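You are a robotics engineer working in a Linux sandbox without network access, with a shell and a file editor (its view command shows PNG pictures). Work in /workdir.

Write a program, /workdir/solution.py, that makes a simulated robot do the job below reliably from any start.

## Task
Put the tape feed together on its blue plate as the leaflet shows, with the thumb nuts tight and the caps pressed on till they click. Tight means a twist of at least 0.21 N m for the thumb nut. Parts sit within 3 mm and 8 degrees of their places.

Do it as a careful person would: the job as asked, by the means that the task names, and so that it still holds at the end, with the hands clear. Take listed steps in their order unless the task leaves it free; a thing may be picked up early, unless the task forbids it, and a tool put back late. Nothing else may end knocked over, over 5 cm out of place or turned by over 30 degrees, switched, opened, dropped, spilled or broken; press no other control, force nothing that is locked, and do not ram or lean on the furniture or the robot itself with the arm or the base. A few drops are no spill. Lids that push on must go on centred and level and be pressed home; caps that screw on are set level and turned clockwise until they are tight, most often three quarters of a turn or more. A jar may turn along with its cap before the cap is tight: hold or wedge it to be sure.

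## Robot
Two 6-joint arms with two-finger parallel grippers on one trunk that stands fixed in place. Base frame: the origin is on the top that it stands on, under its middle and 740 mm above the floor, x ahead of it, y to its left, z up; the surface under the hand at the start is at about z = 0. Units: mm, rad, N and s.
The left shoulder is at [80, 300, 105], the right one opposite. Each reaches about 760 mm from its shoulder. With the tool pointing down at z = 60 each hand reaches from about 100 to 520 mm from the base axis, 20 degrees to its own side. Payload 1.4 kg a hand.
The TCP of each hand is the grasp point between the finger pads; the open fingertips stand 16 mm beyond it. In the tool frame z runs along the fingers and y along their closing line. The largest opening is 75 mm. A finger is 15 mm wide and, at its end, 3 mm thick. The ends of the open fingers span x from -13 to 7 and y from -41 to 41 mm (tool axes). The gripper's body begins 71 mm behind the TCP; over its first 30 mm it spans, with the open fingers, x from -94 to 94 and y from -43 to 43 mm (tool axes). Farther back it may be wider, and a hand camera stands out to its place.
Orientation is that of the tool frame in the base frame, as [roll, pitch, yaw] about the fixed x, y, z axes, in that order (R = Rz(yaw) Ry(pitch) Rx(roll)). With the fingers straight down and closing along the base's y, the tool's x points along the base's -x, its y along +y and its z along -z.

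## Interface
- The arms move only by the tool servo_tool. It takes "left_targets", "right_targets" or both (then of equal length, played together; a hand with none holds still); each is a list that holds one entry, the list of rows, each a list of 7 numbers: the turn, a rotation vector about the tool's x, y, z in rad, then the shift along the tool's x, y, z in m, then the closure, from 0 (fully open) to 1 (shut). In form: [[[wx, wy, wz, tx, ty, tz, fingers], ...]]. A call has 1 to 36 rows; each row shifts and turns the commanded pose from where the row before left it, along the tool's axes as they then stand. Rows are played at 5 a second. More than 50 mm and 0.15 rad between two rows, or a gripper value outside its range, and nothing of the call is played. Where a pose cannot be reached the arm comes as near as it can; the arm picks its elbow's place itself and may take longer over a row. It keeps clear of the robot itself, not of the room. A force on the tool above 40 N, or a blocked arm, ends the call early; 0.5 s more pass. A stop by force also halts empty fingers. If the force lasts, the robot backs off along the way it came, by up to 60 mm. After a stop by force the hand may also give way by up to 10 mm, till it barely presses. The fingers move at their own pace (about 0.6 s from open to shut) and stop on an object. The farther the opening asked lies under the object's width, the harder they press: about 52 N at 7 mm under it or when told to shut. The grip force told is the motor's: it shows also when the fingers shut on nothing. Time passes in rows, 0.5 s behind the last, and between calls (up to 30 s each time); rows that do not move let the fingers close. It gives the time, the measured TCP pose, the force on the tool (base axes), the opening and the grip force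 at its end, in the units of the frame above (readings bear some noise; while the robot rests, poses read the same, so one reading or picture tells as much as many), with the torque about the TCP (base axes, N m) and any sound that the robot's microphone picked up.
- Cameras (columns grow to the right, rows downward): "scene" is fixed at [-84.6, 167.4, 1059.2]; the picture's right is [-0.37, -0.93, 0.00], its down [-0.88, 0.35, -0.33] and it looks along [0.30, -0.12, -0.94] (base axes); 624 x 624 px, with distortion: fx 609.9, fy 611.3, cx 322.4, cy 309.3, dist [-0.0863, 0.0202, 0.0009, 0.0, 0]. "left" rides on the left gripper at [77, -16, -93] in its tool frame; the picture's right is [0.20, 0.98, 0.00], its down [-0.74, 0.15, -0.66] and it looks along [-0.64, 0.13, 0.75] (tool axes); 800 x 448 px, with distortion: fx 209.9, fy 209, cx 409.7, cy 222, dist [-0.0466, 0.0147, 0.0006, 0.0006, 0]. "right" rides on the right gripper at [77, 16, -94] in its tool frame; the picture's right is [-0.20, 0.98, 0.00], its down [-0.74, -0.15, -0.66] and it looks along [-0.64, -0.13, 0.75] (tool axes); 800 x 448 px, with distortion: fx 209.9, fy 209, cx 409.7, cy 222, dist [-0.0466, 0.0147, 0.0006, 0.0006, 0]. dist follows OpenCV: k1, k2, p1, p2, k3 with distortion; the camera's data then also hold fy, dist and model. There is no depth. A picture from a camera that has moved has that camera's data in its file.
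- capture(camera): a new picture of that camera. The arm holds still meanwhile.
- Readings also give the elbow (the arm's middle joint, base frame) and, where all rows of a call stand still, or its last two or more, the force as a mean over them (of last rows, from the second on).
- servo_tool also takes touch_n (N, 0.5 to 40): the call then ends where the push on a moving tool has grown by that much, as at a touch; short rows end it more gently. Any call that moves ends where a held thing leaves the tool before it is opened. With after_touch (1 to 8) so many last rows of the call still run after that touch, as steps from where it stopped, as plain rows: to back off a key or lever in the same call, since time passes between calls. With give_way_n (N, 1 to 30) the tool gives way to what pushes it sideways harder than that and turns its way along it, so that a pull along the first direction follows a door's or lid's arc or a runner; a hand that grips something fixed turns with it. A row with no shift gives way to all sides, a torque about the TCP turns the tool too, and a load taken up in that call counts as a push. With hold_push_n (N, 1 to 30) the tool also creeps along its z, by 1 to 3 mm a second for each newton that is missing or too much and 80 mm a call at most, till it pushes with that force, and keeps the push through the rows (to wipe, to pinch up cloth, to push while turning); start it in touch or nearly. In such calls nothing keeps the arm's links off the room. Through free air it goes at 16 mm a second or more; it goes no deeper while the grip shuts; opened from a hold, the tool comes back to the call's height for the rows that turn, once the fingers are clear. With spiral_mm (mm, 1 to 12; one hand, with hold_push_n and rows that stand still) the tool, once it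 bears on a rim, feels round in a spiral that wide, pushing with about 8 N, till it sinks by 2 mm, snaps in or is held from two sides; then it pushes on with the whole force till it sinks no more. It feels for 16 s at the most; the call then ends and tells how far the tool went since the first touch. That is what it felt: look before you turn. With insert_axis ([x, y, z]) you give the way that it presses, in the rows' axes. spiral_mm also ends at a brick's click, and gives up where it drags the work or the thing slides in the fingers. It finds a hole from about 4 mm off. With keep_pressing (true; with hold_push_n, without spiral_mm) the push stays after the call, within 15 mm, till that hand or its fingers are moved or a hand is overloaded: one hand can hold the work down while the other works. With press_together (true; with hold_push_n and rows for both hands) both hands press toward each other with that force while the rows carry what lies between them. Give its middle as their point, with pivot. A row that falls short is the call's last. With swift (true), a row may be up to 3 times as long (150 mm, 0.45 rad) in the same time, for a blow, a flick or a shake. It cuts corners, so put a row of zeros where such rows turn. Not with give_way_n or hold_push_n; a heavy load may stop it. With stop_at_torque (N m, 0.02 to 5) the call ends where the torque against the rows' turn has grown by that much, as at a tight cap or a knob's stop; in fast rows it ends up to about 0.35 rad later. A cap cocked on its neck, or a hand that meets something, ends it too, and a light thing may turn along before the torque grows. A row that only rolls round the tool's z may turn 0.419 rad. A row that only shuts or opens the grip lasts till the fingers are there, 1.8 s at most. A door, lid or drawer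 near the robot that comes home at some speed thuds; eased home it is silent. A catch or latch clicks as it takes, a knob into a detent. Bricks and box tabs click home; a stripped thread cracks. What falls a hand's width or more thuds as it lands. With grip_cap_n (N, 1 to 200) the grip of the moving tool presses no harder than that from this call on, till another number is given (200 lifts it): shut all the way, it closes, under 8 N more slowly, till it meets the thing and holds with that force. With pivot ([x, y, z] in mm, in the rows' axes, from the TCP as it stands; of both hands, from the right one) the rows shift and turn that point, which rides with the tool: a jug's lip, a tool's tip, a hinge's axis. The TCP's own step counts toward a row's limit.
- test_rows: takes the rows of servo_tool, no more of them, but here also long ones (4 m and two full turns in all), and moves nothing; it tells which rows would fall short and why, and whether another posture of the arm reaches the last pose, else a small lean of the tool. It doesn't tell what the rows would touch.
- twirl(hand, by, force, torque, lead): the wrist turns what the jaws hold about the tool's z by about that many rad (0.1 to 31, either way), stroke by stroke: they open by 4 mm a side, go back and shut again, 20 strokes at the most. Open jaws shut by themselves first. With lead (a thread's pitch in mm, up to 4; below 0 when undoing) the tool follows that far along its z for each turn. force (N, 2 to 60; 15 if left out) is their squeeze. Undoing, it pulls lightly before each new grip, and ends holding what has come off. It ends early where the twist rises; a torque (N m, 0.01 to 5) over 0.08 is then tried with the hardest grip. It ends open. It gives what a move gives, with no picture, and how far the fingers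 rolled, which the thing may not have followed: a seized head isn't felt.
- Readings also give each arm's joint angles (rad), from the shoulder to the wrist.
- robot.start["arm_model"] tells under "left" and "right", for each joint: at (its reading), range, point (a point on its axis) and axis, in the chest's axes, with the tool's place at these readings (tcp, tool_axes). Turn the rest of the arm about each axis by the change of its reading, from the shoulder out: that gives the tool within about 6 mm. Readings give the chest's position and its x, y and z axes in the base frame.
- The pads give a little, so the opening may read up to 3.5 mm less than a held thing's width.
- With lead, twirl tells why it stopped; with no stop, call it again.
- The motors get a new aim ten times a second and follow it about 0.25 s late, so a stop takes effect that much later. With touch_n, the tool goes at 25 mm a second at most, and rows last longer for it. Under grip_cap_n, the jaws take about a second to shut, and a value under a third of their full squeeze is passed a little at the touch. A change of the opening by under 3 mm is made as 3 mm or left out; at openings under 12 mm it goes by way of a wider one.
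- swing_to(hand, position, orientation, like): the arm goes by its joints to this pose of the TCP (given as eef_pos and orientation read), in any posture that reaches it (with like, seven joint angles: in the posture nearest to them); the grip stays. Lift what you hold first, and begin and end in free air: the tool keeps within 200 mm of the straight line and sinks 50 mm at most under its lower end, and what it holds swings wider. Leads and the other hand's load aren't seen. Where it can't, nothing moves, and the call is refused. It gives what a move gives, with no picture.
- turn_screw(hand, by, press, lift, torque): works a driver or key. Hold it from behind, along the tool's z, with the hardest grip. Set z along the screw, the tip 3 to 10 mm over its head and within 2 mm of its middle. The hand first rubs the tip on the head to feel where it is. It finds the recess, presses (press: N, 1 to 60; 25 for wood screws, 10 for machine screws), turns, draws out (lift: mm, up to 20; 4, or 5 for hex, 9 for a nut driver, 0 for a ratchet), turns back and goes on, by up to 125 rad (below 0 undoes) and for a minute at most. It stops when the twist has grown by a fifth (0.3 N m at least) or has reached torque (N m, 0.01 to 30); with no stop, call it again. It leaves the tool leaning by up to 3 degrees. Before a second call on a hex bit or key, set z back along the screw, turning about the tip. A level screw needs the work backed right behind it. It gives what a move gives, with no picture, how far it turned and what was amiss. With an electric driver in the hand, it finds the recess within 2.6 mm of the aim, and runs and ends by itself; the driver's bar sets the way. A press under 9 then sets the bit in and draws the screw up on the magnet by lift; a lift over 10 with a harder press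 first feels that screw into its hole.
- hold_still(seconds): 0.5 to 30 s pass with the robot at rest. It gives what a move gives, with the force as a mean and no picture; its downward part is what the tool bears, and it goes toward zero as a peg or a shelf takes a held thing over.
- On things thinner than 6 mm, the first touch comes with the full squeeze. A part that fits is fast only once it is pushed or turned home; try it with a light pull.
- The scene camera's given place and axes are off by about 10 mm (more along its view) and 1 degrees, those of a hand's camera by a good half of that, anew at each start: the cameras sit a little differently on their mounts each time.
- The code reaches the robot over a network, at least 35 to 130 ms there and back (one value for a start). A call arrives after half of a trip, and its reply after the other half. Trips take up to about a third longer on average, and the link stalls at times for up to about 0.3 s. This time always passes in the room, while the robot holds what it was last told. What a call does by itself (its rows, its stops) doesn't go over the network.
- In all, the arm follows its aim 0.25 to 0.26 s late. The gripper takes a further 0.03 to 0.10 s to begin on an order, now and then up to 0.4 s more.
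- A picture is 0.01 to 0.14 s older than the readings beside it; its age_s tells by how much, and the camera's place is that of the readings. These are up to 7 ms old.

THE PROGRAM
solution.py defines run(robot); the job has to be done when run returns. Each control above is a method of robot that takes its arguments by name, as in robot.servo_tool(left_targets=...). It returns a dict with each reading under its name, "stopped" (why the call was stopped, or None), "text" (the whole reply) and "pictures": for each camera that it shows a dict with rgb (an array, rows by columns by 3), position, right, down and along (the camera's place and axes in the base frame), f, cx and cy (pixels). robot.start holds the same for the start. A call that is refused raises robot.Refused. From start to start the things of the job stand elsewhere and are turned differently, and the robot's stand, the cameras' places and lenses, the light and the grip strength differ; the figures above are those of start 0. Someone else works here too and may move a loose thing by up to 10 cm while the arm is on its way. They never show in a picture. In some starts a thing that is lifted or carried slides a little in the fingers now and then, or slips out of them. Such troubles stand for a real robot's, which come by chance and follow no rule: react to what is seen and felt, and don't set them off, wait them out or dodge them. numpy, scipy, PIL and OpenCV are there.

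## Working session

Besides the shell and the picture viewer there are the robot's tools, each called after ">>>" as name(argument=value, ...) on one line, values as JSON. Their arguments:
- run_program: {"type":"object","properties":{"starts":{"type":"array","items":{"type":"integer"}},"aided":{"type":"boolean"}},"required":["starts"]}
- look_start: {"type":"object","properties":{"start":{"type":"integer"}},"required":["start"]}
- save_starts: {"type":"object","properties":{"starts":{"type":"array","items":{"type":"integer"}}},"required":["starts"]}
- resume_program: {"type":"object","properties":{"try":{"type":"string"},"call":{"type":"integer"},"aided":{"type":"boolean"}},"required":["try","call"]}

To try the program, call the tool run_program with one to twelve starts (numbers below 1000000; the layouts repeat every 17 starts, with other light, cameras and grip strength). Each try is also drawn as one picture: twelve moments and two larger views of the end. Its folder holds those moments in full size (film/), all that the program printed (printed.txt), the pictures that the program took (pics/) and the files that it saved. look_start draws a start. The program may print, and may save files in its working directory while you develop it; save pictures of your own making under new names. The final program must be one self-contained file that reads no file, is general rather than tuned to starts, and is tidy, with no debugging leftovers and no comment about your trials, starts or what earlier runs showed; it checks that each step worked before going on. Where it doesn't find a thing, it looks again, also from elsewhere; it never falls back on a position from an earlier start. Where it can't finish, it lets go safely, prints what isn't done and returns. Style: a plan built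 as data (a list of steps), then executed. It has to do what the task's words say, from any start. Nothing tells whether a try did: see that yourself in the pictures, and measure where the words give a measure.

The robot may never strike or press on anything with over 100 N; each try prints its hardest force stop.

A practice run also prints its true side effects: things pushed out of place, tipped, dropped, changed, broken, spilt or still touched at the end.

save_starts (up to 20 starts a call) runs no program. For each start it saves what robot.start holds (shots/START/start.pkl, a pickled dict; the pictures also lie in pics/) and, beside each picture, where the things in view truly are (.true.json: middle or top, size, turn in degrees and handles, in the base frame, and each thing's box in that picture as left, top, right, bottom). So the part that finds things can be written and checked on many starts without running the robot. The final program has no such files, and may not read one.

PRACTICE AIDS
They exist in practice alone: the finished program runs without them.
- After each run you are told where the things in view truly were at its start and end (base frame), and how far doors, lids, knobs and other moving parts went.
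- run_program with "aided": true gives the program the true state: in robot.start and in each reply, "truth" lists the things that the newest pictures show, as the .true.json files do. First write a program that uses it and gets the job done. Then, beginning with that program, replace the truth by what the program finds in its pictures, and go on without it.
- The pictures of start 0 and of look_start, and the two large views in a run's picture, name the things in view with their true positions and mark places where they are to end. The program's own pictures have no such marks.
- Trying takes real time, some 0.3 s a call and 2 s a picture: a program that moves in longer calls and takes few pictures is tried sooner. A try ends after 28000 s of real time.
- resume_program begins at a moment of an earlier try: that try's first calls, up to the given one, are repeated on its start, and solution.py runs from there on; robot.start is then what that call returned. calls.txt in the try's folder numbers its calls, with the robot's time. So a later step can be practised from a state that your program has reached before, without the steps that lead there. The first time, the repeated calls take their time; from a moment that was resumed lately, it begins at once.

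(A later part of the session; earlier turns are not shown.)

```bash
cd /workdir && for r in 047_start5 048_start11; do echo "== $r"; grep -n "STEP\|allowed_move\|!!\|take_in\|shot.*pick\|lower\|search" runs/$r/log.txt | cut -c1-220 | grep -v "take_in $" | head -48; done
```

```text
== 047_start5
1:   653    take_in keeper 451,305 0.99 | reel 445,199 0.89 | bridge 542,-257 1.00 | thumb nut 221,330 0.87 | cap 310,-290 0.94 | thumb nut 138,137 0.80 | thumb nut 247,130 0.78 | tape guide 97,-4 0.71 | cap 82,-150 0.81
3:   653 STEP 7 guide roller on the near guide post
4:   653    take_in keeper 451,304 0.98 | reel 445,199 0.90 | bridge 542,-257 1.00 | thumb nut 220,330 0.87 | cap 310,-290 0.95 | thumb nut 138,137 0.80 | thumb nut 247,130 0.78 | tape guide 97,-4 0.71 | guide roller 362
6:   669     shot 0 7:search
7:   669    take_in tape guide 98,-2 0.88 | cap 311,-288 1.00 | thumb nut 139,137 0.85
8:   673     shot 1 7:search
9:   673    take_in thumb nut 245,131 0.93 | bridge 540,-255 0.98 | reel 443,201 0.87 | guide roller 356,148 0.79
10:   673    search -> None
11:   681    allowed_move -> cost 1.0 left lean 0.00 grip(32,0) from [356.3 147.8  21.3] yaw -1.01 score 0.79 to [312.1  46.3  20. ] yaw -0.79 final True
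12:   686     shot 2 7:pick_up
13:   686    take_in thumb nut 245,129 0.92 | reel 443,198 0.87 | keeper 449,304 0.95
14:   686    pick_up !! Mishap('the guide roller is not where it was seen before')
18:   694    take_in keeper 451,304 0.98 | reel 444,199 0.91 | bridge 542,-257 1.00 | thumb nut 220,330 0.87 | cap 310,-290 0.95 | thumb nut 247,130 0.83 | thumb nut 138,137 0.77 | tape guide 97,-4 0.70 | guide roller 36
20:   704     shot 3 7:search
21:   704    take_in cap 311,-288 1.00 | tape guide 98,-3 0.87 | thumb nut 138,136 0.88
22:   708     shot 4 7:search
23:   708    take_in thumb nut 244,131 0.93 | bridge 540,-254 0.98 | reel 442,201 0.69 | guide roller 356,149 0.65
24:   712     shot 5 7:search
25:   712    take_in bridge 537,-252 1.00
26:   716     shot 6 7:search
27:   716    take_in bridge 539,-252 0.98
28:   718     shot 7 7:search
29:   718    take_in cap 310,-286 0.99
30:   721     shot 8 7:search
31:   721    take_in cap 310,-287 0.95 | thumb nut 138,139 0.88 | thumb nut 247,133 0.86
32:   726     shot 9 7:search
33:   726    take_in cap 309,-287 0.98 | bridge 541,-254 0.97 | cap 82,-147 0.94
34:   735     shot 10 7:search
35:   735    take_in cap 310,-287 0.90
36:   746     shot 11 7:search
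37:   746    take_in keeper 452,303 0.96 | cap 83,-152 0.97 | tape guide 99,-5 0.86 | thumb nut 248,129 0.80 | reel 446,198 0.75 | thumb nut 139,136 0.85
38:   749     shot 12 7:search
39:   749    take_in keeper 449,305 0.94 | reel 443,199 0.76 | guide roller 356,143 0.59
40:   754     shot 13 7:search
41:   754    take_in reel 443,196 0.90 | keeper 449,302 0.93
42:   757     shot 14 7:search
43:   757    take_in keeper 449,301 0.90
44:   760     shot 15 7:search
45:   760    take_in thumb nut 221,327 0.89 | reel 444,194 0.80
46:   766     shot 16 7:search
47:   766    take_in keeper 451,302 0.95 | thumb nut 221,329 0.89 | thumb nut 247,128 0.86 | reel 445,196 0.77
48:   771     shot 17 7:search
49:   771    take_in thumb nut 247,127 0.96 | thumb nut 220,327 0.79 | reel 444,197 0.79
50:   781     shot 18 7:search
51:   781    take_in keeper 452,301 0.96 | reel 445,196 0.80 | thumb nut 138,136 0.50
52:   781    search -> None
53:   781    allowed_move -> cost 1.3 left lean 0.00 grip(32,0) from [356.2 143.5  23.1] yaw -1.30 score 0.59 to [312.1  46.3  20. ] yaw -0.79 final True
54:   788     shot 19 7:pick_up
== 048_start11
1:  1303    take_in thumb nut 389,-72 0.88
3:  1303 STEP 16 thumb nut on the near axle
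4:  1303    allowed_move -> cost 1.8 right lean 0.00 grip(27.5,0) from [389.1 -72.4  15. ] yaw -0.73 score 0.88 to [ 333.5 -144.8   54.6] yaw 0.52 final True
5:  1314     shot 0 16:pick_up
6:  1314    take_in thumb nut 389,-77 0.82 | thumb nut 358,-162 0.45
7:  1314    pick_up !! Mishap('the thumb nut is not where it was seen before')
11:  1318    allowed_move -> cost 10.2 right lean 0.24 grip(27.5,0) from [389.1 -76.7  10.7] yaw 2.49 score 0.82 to [ 333.5 -144.8   54.6] yaw -0.56 final True
12:  1329     shot 1 16:pick_up
14:  1329    pick_up !! Mishap('the thumb nut is not where it was seen before')
18:  1343    take_in thumb nut 389,-72 0.88
20:  1343    search -> None
21:  1343    allowed_move -> cost 10.1 right lean 0.24 grip(27.5,0) from [388.6 -72.4  12.9] yaw -1.00 score 0.88 to [ 333.5 -144.8   54.6] yaw -0.56 final True
22:  1352     shot 2 16:pick_up
23:  1352    take_in thumb nut 390,-75 0.83
24:  1359     shot 3 16:pick_up
26:  1359    pick_up !! Mishap('the thumb nut is not between the fingers')
30:  1367    take_in thumb nut 389,-73 0.88 | thumb nut 450,533 0.42 | thumb nut on its side 267,543 0.45
32:  1367    search -> None
33:  1367    allowed_move -> cost 11.2 left lean 0.00 grip(27.5,0) from [389.4 -72.7  14.9] yaw -0.82 score 0.88 to [140.   0.   0.] yaw -1.31 final False
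34:  1379     shot 4 16:pick_up
35:  1379    take_in thumb nut 392,-73 0.86 | thumb nut 352,-159 0.43
36:  1379    pick_up !! Mishap('the thumb nut is not where it was seen before')
40:  1392    allowed_move -> cost 9.7 right lean 0.24 grip(27.5,0) from [391.7 -72.8  12. ] yaw 2.22 score 0.86 to [ 333.5 -144.8   54.6] yaw -0.83 final True
41:  1402     shot 5 16:pick_up
43:  1402    pick_up !! Mishap('the thumb nut is not where it was seen before')
47:  1416    take_in thumb nut 389,-72 0.88
49:  1416    search -> None
50:  1416    allowed_move -> cost 12.0 right lean 0.00 grip(27.5,0) from [389.2 -72.3  15. ] yaw -0.99 score 0.88 to [ 333.5 -144.8   54.6] yaw 2.41 final True
51:  1425     shot 6 16:pick_up
52:  1425    take_in thumb nut 389,-79 0.83
53:  1431     shot 7 16:pick_up
55:  1431    pick_up !! Mishap('the thumb nut is not between the fingers')
59:  1440    take_in thumb nut 389,-72 0.88
61:  1440    search -> None
62:  1440    allowed_move -> cost 12.3 right lean 0.24 grip(27.5,0) from [389.1 -72.4  15.1] yaw 1.99 score 0.88 to [ 333.5 -144.8   54.6] yaw -0.83 final True
63:  1455     shot 8 16:pick_up
64:  1455    take_in thumb nut 390,-76 0.80
65:  1455    pick_up !! Mishap('the thumb nut is not where it was seen before')
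69:  1459    allowed_move -> cost 13.2 right lean 0.20 grip(27.5,0) from [390.3 -75.9  15. ] yaw -0.75 score 0.80 to [ 333.5 -144.8   54.6] yaw 2.41 final True
70:  1468     shot 9 16:pick_up
71:  1468    take_in thumb nut 358,-154 0.52 | thumb nut 389,-77 0.68
72:  1468    pick_up !! Mishap('the thumb nut is not where it was seen before')
76:  1476    take_in thumb nut 389,-73 0.88
78:  1484     shot 10 16:search
79:  1484    take_in thumb nut 362,-13 0.64
80:  1487     shot 11 16:search
81:  1487    take_in thumb nut 390,-73 0.75
82:  1491     shot 12 16:search
```

```bash
cd /workdir && cat mk.sh && wc -l src/*.py
```

```text
#!/bin/bash
cd /workdir; cat src/*.py "$@" > solution.py; python -c "import ast;ast.parse(open('solution.py').read())"
  281 src/a_geometry.py
  138 src/b_kit.py
  387 src/c_vision.py
  137 src/d_model.py
  241 src/e_hand.py
  200 src/f_bench.py
  213 src/g_plan.py
  275 src/h_steps.py
  142 src/i_run.py
 2014 total
```

```bash
cd /workdir && cat src/a_geometry.py src/b_kit.py
```

```text
"""Puts the tape feed together on its blue plate, in the order of the leaflet.

Lengths are in mm and angles in rad. Things are found by fitting their outlines to the pictures.
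The plate, whose shape is known, serves to work out where each hand truly is.
"""
import itertools
from contextlib import suppress
from dataclasses import dataclass, field, replace
from functools import cache, cached_property

import cv2
import numpy as np

UP = np.array([0.0, 0.0, 1.0])
AMPLE = 20.0


# ---------------------------------------------------------------- poses and shapes

def turn(vector):
    """Rotation matrix of a rotation vector."""
    return cv2.Rodrigues(np.asarray(vector, float))[0]


def turn_vector(R):
    """Rotation vector of a rotation matrix."""
    axis = np.array([R[2, 1] - R[1, 2], R[0, 2] - R[2, 0], R[1, 0] - R[0, 1]]) / 2
    sine, cosine = np.linalg.norm(axis), (np.trace(R) - 1) / 2
    if cosine < -0.99:
        return cv2.Rodrigues(R)[0].ravel()
    return axis * (np.arctan2(sine, cosine) / sine if sine > 1e-9 else 1.0)


def turn_onto(a, b):
    """The shortest rotation that takes the unit vector a to the unit vector b."""
    axis = np.cross(a, b)
    sine = np.linalg.norm(axis)
    return turn(axis / sine * np.arctan2(sine, a @ b)) if sine > 1e-9 else np.eye(3)


def wrap(angle, period=2 * np.pi):
    return (angle + period / 2) % period - period / 2


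def unit(v):
    return v / np.maximum(np.linalg.norm(v, axis=-1, keepdims=True), 1e-9)


def heading(bearing):
    return np.array([np.cos(bearing), np.sin(bearing), 0.0])


def leaning(bearing, lean):
    """The turn that swings the lower end of an upright thing toward that bearing."""
    return turn(heading(bearing - np.pi / 2) * lean)


def flat_gap(a, b):
    """Distance between two points as seen from above."""
    return float(np.hypot(a[0] - b[0], a[1] - b[1]))


class Pose:
    """A rigid placing: a @ b chains two of them, and pose(points) maps points."""

    def __init__(self, p=(0, 0, 0), R=None):
        self.p = np.array(p, float)
        self.R = np.eye(3) if R is None else R

    @staticmethod
    def upright(p, yaw=0.0):
        return Pose(p, turn(UP * yaw))

    def __call__(self, points):
        return np.asarray(points, float) @ self.R.T + self.p

    def __matmul__(self, other):
        return Pose(self(other.p), self.R @ other.R)

    @property
    def inverse(self):
        return Pose(-self.p @ self.R, self.R.T)

    @property
    def yaw(self):
        return float(np.arctan2(-self.R[0, 1], self.R[1, 1]))

    @property
    def tilt(self):
        return float(np.arccos(np.clip(self.R[2, 2], -1, 1)))

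    @property
    def leans(self):
        return self.tilt > 0.1

    def facing(self, yaw):
        """With the same origin and z axis, and turned to that yaw."""
        return Pose(self.p, turn_onto(UP, self.R[:, 2]) @ turn(UP * yaw))

    def shifted(self, by):
        return Pose(self.p + by, self.R)

    def nudged(self, twist):
        """Shifted by twist[:3] and turned by twist[3:] about its own origin, in the outer axes."""
        return Pose(self.p + twist[:3], turn(twist[3:]) @ self.R)

    def twist_to(self, other):
        return np.r_[other.p - self.p, turn_vector(other.R @ self.R.T)]


def segment(a, b, step):
    """Points and tangents along a straight edge."""
    a, b = np.array(a, float), np.array(b, float)
    count = max(1, int(np.linalg.norm(b - a) / step))
    points = a + (b - a) * ((np.arange(count) + 0.5) / count)[:, None]
    return points, np.tile(unit(b - a), (count, 1))


def circle(x, y, z, r, step):
    """Points and tangents round a level circle."""
    count = max(10, int(2 * np.pi * r / step))
    angle = np.arange(count) * 2 * np.pi / count
    c, s = np.cos(angle), np.sin(angle)
    return np.c_[x + r * c, y + r * s, np.full(count, z)], np.c_[-s, c, np.zeros(count)]


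@dataclass(frozen=True)
class Drum:
    """An upright cylinder."""
    r: float
    z0: float
    z1: float
    x: float = 0.0
    y: float = 0.0

    def distance(self, points):
        radial = np.hypot(points[:, 0] - self.x, points[:, 1] - self.y) - self.r
        axial = np.maximum(self.z0 - points[:, 2], points[:, 2] - self.z1)
        return np.hypot(np.maximum(radial, 0), np.maximum(axial, 0)) + np.minimum(np.maximum(radial, axial), 0)

    def cuts(self, eye, points, swell):
        """Which of the lines from the eye to the points pass through it."""
        o, d = eye[:2] - (self.x, self.y), points - eye + 1e-9
        a, b = (d[:, :2] ** 2).sum(1), d[:, :2] @ o
        square = b * b - a * (o @ o - (self.r + swell) ** 2)
        root = np.sqrt(np.maximum(square, 0))
        ends = (np.array([[self.z0 - swell], [self.z1 + swell]]) - eye[2]) / d[:, 2]
        enter = np.maximum(np.maximum((-b - root) / a, ends.min(0)), 0)
        leave = np.minimum(np.minimum((root - b) / a, ends.max(0)), 1)
        return (square > 0) & (enter < leave)

    def edges(self, eye, step):
        found = [circle(self.x, self.y, z, self.r, step) for z in (self.z0, self.z1)]
        away = flat_gap(eye, (self.x, self.y))
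        if away > self.r and self.z1 - self.z0 > 5:
            for sign in (-1, 1):
                angle = np.arctan2(eye[1] - self.y, eye[0] - self.x) + sign * np.arccos(self.r / away)
                x, y = self.x + self.r * np.cos(angle), self.y + self.r * np.sin(angle)
                found.append(segment((x, y, self.z0), (x, y, self.z1), step * 1.5))
        return found


class Dome(Drum):
    """Stands for a low dome, which shows edges only from the side."""

    def edges(self, eye, step):
        return super().edges(eye, step) if abs(unit(eye)[2]) < 0.3 else []


class Prism:
    """A convex solid between two level rectangles, each given as (x0, x1, y0, y1, z)."""

    def __init__(self, one, other):
        self.corners = np.array([[(x0, y0, z), (x1, y0, z), (x1, y1, z), (x0, y1, z)]
                                 for x0, x1, y0, y1, z in (one, other)], float)
        a, b = self.corners
        self.z1 = max(one[4], other[4])
        normals = np.vstack([np.cross(np.roll(a, -1, 0) - a, b - a), UP, UP])
        anchors = np.vstack([a, a[0], b[0]])
        inward = ((self.corners.mean((0, 1)) - anchors) * normals).sum(1) > 0
        self.normals = unit(np.where(inward[:, None], -normals, normals))
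        self.offsets = (self.normals * anchors).sum(1)

    def distance(self, points):
        return (points @ self.normals.T - self.offsets).max(1)

    def cuts(self, eye, points, swell):
        """Which of the lines from the eye to the points pass through it."""
        rate = (points - eye) @ self.normals.T + 1e-9
        meet = (self.offsets + swell - self.normals @ eye) / rate
        return np.where(rate < 0, meet, 0).max(1) < np.minimum(np.where(rate > 0, meet, 1).min(1), 1)

    def edges(self, eye, step):
        a, b = self.corners
        return [segment(p, q, step) for i in range(4)
                for p, q in ((a[i - 1], a[i]), (b[i - 1], b[i]), (a[i], b[i]))]


def block(x0, x1, y0, y1, z0, z1):
    return Prism((x0, x1, y0, y1, z0), (x0, x1, y0, y1, z1))


class Tipped:
    """A solid that has been tipped over into a pose."""
    z1 = np.inf

    def __init__(self, solid, pose):
        self.solid, self.pose, self.back = solid, pose, pose.inverse

    def distance(self, points):
        return self.solid.distance(self.back(points))

    def cuts(self, eye, points, swell):
        return self.solid.cuts(self.back(eye), self.back(points), swell)

    def edges(self, eye, step):
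        return [(self.pose(points), tangents @ self.back.R) for points, tangents in self.solid.edges(self.back(eye), step)]


@dataclass(eq=False)
class Shape:
    """Solids in their own frame, the colours they may show and the circles (x, y, z, r) drawn on them."""
    solids: list
    hues: str = 'black'
    marks: list = field(default_factory=list)

    @cached_property
    def points(self):
        return self.edges(np.zeros(3), 7)[0]

    @cached_property
    def bounds(self):
        return self.points.min(0), self.points.max(0)

    @cached_property
    def round(self):
        return all(isinstance(solid, Drum) and solid.x == solid.y == 0 for solid in self.solids)

    @property
    def height(self):
        return self.bounds[1][2]

    def cuts(self, eye, points, swell):
        return np.any([solid.cuts(eye, points, swell) for solid in self.solids], axis=0)

    def edges(self, eye, step):
        found = [edge for solid in self.solids for edge in solid.edges(eye, step)]
        found += [circle(*mark, step) for mark in self.marks]
        return np.vstack([edge[0] for edge in found]), np.vstack([edge[1] for edge in found])


@dataclass(eq=False)
class Body:
    """A shape that stands somewhere."""
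    shape: Shape
    pose: Pose

    @property
    def points(self):
        return self.pose(self.shape.points)

    @property
    def middle(self):
        return self.pose(UP * self.shape.height / 2)

    def gap(self, points, floor):
        """How near the nearest of the points comes to those of its solids that rise above the floor."""
        local, (low, high) = self.pose.inverse(points), self.shape.bounds
        local = local[((local > low - AMPLE) & (local < high + AMPLE)).all(1)]
        solids = [solid for solid in self.shape.solids if len(local) and self.pose.p[2] + solid.z1 > floor]
        return min([AMPLE] + [solid.distance(local).min() for solid in solids])

    def cuts(self, eye, points, swell):
        back = self.pose.inverse
        return self.shape.cuts(back(eye), back(points), swell)


def clearance(points, obstacles, floor=-1.0):
    return min(body.gap(points, floor) for body in obstacles)


# ---------------------------------------------------------------- the kit and the gripper

# Colours as (log red/green, log blue/green, log brightness) against the green top, each with its spread.
HUES = {
    'top': ((0.0, -0.01, -0.15), (0.05, 0.06, 0.6)),
    'blue': ((0.03, 0.30, 0.0), (0.04, 0.06, 0.6)),
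    'steel': ((0.12, 0.20, 0.5), (0.03, 0.04, 0.35)),
    'black': ((0.12, 0.19, -0.85), (0.08, 0.09, 0.3)),
    'white': ((0.15, 0.11, 0.6), (0.03, 0.035, 0.35)),
    'cream': ((0.2, -0.02, 0.55), (0.04, 0.06, 0.4)),
    'brass': ((0.3, -0.75, 0.3), (0.13, 0.28, 0.6)),
    'orange': ((0.78, -0.5, 0.4), (0.12, 0.16, 0.5)),
    'green': ((-0.52, -0.18, -0.3), (0.16, 0.08, 0.5)),
    'red': ((1.0, 0.05, 0.2), (0.25, 0.12, 0.5)),
}

DECK = 12.0
SPINDLE, NEAR_GUIDE, FAR_GUIDE = (15.2, 80.75), (-48.25, 18.2), (45.35, -12.0)
NEAR_AXLE, FAR_AXLE, PINS = (-27.1, -66.3), (27.3, -66.3), ((-19.2, -116.7), (19.2, -116.7))
PLATE = Shape([block(-74.9, 74.9, -130, 130, 0, DECK), block(-11.6, 11.6, 130, 152.4, 0, 4.2),
               block(-11.6, 11.6, -152.4, -130, 0, 4.2), Drum(3.8, DECK, 74.9, *SPINDLE)]
              + [Drum(r, DECK, z, *at) for at in (NEAR_GUIDE, FAR_GUIDE) for r, z in ((8.8, 19.9), (3.8, 53.5))]
              + [Drum(r, DECK, z, *at) for at in (NEAR_AXLE, FAR_AXLE) for r, z in ((6.4, 44.2), (3.8, 70.4))]
              + [Drum(2.8, DECK, 27, *at) for at in PINS], 'blue')
# The leaflet's face, and the room that it takes up together with its stand.
SHEET = Shape([Prism((0, 0.5, -211.5, 211.5, 5.5), (151, 151.5, -211.5, 211.5, 268))], 'cream white')
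LEAFLET = Shape([Prism((-3, 200, -211.5, 211.5, 0), (151, 200, -211.5, 211.5, 268))])


@dataclass(frozen=True)
class Grip:
    """A way to take a part: its width there, the fingertips' height, the hand's turn and how far short of the middle.

    With a skew or a slant the fingers come down that far off square, and turn the part as they shut.
    spare is how much wider than the part they are opened.
    """
    width: float
    tips: float
    yaw: float = 0.0
    back: float = 0.0
    skew: float = 0.0
    slant: float = 0.0
    spare: float = 24.0

    @property
    def twist(self):
        """How the part moves as the fingers shut."""
        point = self.tips * UP - self.back * heading(self.yaw)
        return Pose(point, turn(self.skew * UP) @ turn(self.slant * heading(self.yaw))) @ Pose(-point)


@dataclass(eq=False)
class Kind(Shape):
    """A kind of part, with the origin in the middle of its foot. One that lies on its side knows its upright kind.

    Its ends are solids that show only when it lies on its side.
    """
    name: str = ''
    grips: list = field(default_factory=list)
    soft: bool = False
    upright: 'Kind' = None
    ends: tuple = ()

    @cached_property
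    def period(self):
        """The turn after which a part that is not round looks the same again."""
        return np.pi if abs(self.points[:, 0].mean()) < 0.2 else 2 * np.pi

    @property
    def makeshifts(self):
        """Grips that do for getting a part out of a tight or far place."""
        tight, reach = replace(self.grips[0], spare=12), self.bounds[1][0] - 9
        if self.round or self.upright:
            return [tight] + [replace(tight, tips=tight.tips + 1.5 + tight.width / 12, slant=way * 0.22) for way in (-1, 1)]
        return ([replace(tight, back=back * reach) for back in (0, -0.7, -0.35, 0.35, 0.7)]
                + [replace(self.grips[0], back=min(reach, 25), skew=way * 0.33, slant=way * 0.22 * (tight.tips > 6))
                   for way in (0, -1, 1)])

    @cached_property
    def on_its_side(self):
        """This kind as it lies when it has tipped over about its last grip's closing line, with its top toward x."""
        grip = self.grips[-1]
        R = turn([0, np.pi / 2, 0]) @ turn(-grip.yaw * UP)
        pose = Pose((-min(self.height / 2, 12), 0, -(self.points @ R[2]).min()), R)
        return Kind([Tipped(solid, pose) for solid in (*self.solids, *self.ends)], self.hues, [], self.name + ' on its side',
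                    [Grip(grip.width, pose.p[2] - 7, yaw) for yaw in (0, np.pi)], self.soft, self)


WASHER = Kind([Drum(20.05, 0, 8)], 'red', [(0, 0, 8, 4.5)], 'brake washer', [Grip(40, 1.5)], soft=True)
PLATTER = Kind([Drum(38.9, 1.8, 2.4), Drum(11.75, 2.4, 23)], 'steel white', [(0, 0, 23, 4.5)], 'platter', [Grip(24, 7)])
REEL = Kind([Drum(29, 0, 19)], 'cream white', [(0, 0, 19, 15.6)], 'reel', [Grip(57.5, 4)])
KEEPER = Kind([Drum(35, 0, 3), Drum(11.8, 3, 16)], 'black', [(0, 0, 16, 4.5)], 'keeper', [Grip(23.5, 5.5)])
BUSH = Kind([Drum(11.9, 0, 10)], 'brass', [(0, 0, 10, 7.1)], 'bush', [Grip(24, 2)])
DRIVE_ROLLER, PINCH_ROLLER = (Kind([Drum(25.6, 0, 22)], hue, [(0, 0, 22, 13.7), (0, 0, 22, 7.1)], name, [Grip(51, 5)])
                              for hue, name in (('green', 'drive roller'), ('orange', 'pinch roller')))
BRIDGE = Kind([block(-43.8, 43.8, -13, 13, 9.4, 10)], 'steel white', [(x, 0, 10, 4.6) for x in (-27.1, 27.1)],
              'bridge', [Grip(26, 2)])
GUIDE_ROLLER = Kind([Drum(16, 0, 2), Drum(12, 2, 22), Drum(16, 22, 24)], 'white cream steel', [(0, 0, 24, 4.5)],
                    'guide roller', [Grip(32, 1)])
TAPE_GUIDE = Kind([block(-28.2, 28.2, -9, 9, 0, 20), block(-11, -2.3, -9, 9, 20, 40), block(2.3, 11, -9, 9, 20, 40)],
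                  'brass', [(x, 0, 20, 3.6) for x in (-19.2, 19.2)], 'tape guide', [Grip(18, 8), Grip(56.4, 5, np.pi / 2)])
NUT = Kind([Drum(7, 0, 4.8), Drum(13.5, 4.8, 15)], 'brass', [(0, 0, 15, 4.15)], 'thumb nut', [Grip(27.5, 5)],
           ends=(Drum(4.15, 0, 0), Drum(4.15, 15, 15)))
UPTURNED_NUT = Kind([Drum(13.5, 0, 10.2), Drum(7, 10.2, 15)], 'brass', [(0, 0, 15, 4.15)], 'upturned thumb nut',
                    [Grip(27.5, 2)], upright=NUT)
CAP = Kind([Drum(8.95, 0, 12.9)], 'red', [], 'cap', [Grip(17.7, 2)], ends=(Drum(4.2, 0, 0), Dome(5, 12.9, 15.4)))

# A finger in the tool frame, from its tip up: z, x of its far edge, y of its inner and outer face.
FINGER_LEVELS = ((16, -4.2, 0.1, 2.56), (0, -18.5, 0.16, 5.45), (-11.7, -29.1, 0.94, 7.54),
                 (-32, -47.3, 2.17, 15.97), (-54, -75, 3.3, 25.1), (-71, -94, 3.3, 25.1))
FINGER_FRONT, FINGER_TIP, WIDEST = 7.0, 16.0, 75.0


def fingers(opening):
    """Both fingers in the tool frame."""
    def section(level, sign):
        z, far, inner, outer = level
        return far, FINGER_FRONT, sign * (opening / 2 + inner), sign * (opening / 2 + outer), z
    return Shape([Prism(section(a, sign), section(b, sign))
                  for sign in (-1, 1) for a, b in zip(FINGER_LEVELS, FINGER_LEVELS[1:])])


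@cache
def gripper_points(opening, outward):
    """Points on the fingers, body, camera and wrist of the left (outward 1) or right gripper, in the tool frame."""
    levels, points = np.array(FINGER_LEVELS[::-1]), []
    for z in (16, 12, 7, 1, -6, -13, -21, -30, -39, -48, -58):
        far, inner, outer = (np.interp(z, levels[:, 0], levels[:, i]) for i in (1, 2, 3))
        points += [(x, sign * (opening / 2 + y), z) for x in np.linspace(far, FINGER_FRONT, int((19 - far) / 7))
                   for y in (inner, outer) for sign in (-1, 1)]
    half = max(44, opening / 2 + 26)
    points += itertools.product(range(-96, 17, 14), np.linspace(-half, half, 9), [-70])
    points += itertools.product((-96, -40, 16), (-half, 0, half), [-85])
    points += itertools.product((66, 81, 96), np.array([0, 16, 32]) * -outward, (-82, -100, -116))
    points += [(x, -12 * outward, -95) for x in (25, 38, 52)]
    return np.vstack([points] + [circle(-42, 0, z, 34, 20)[0] for z in (-105, -135, -170, -210)])
```

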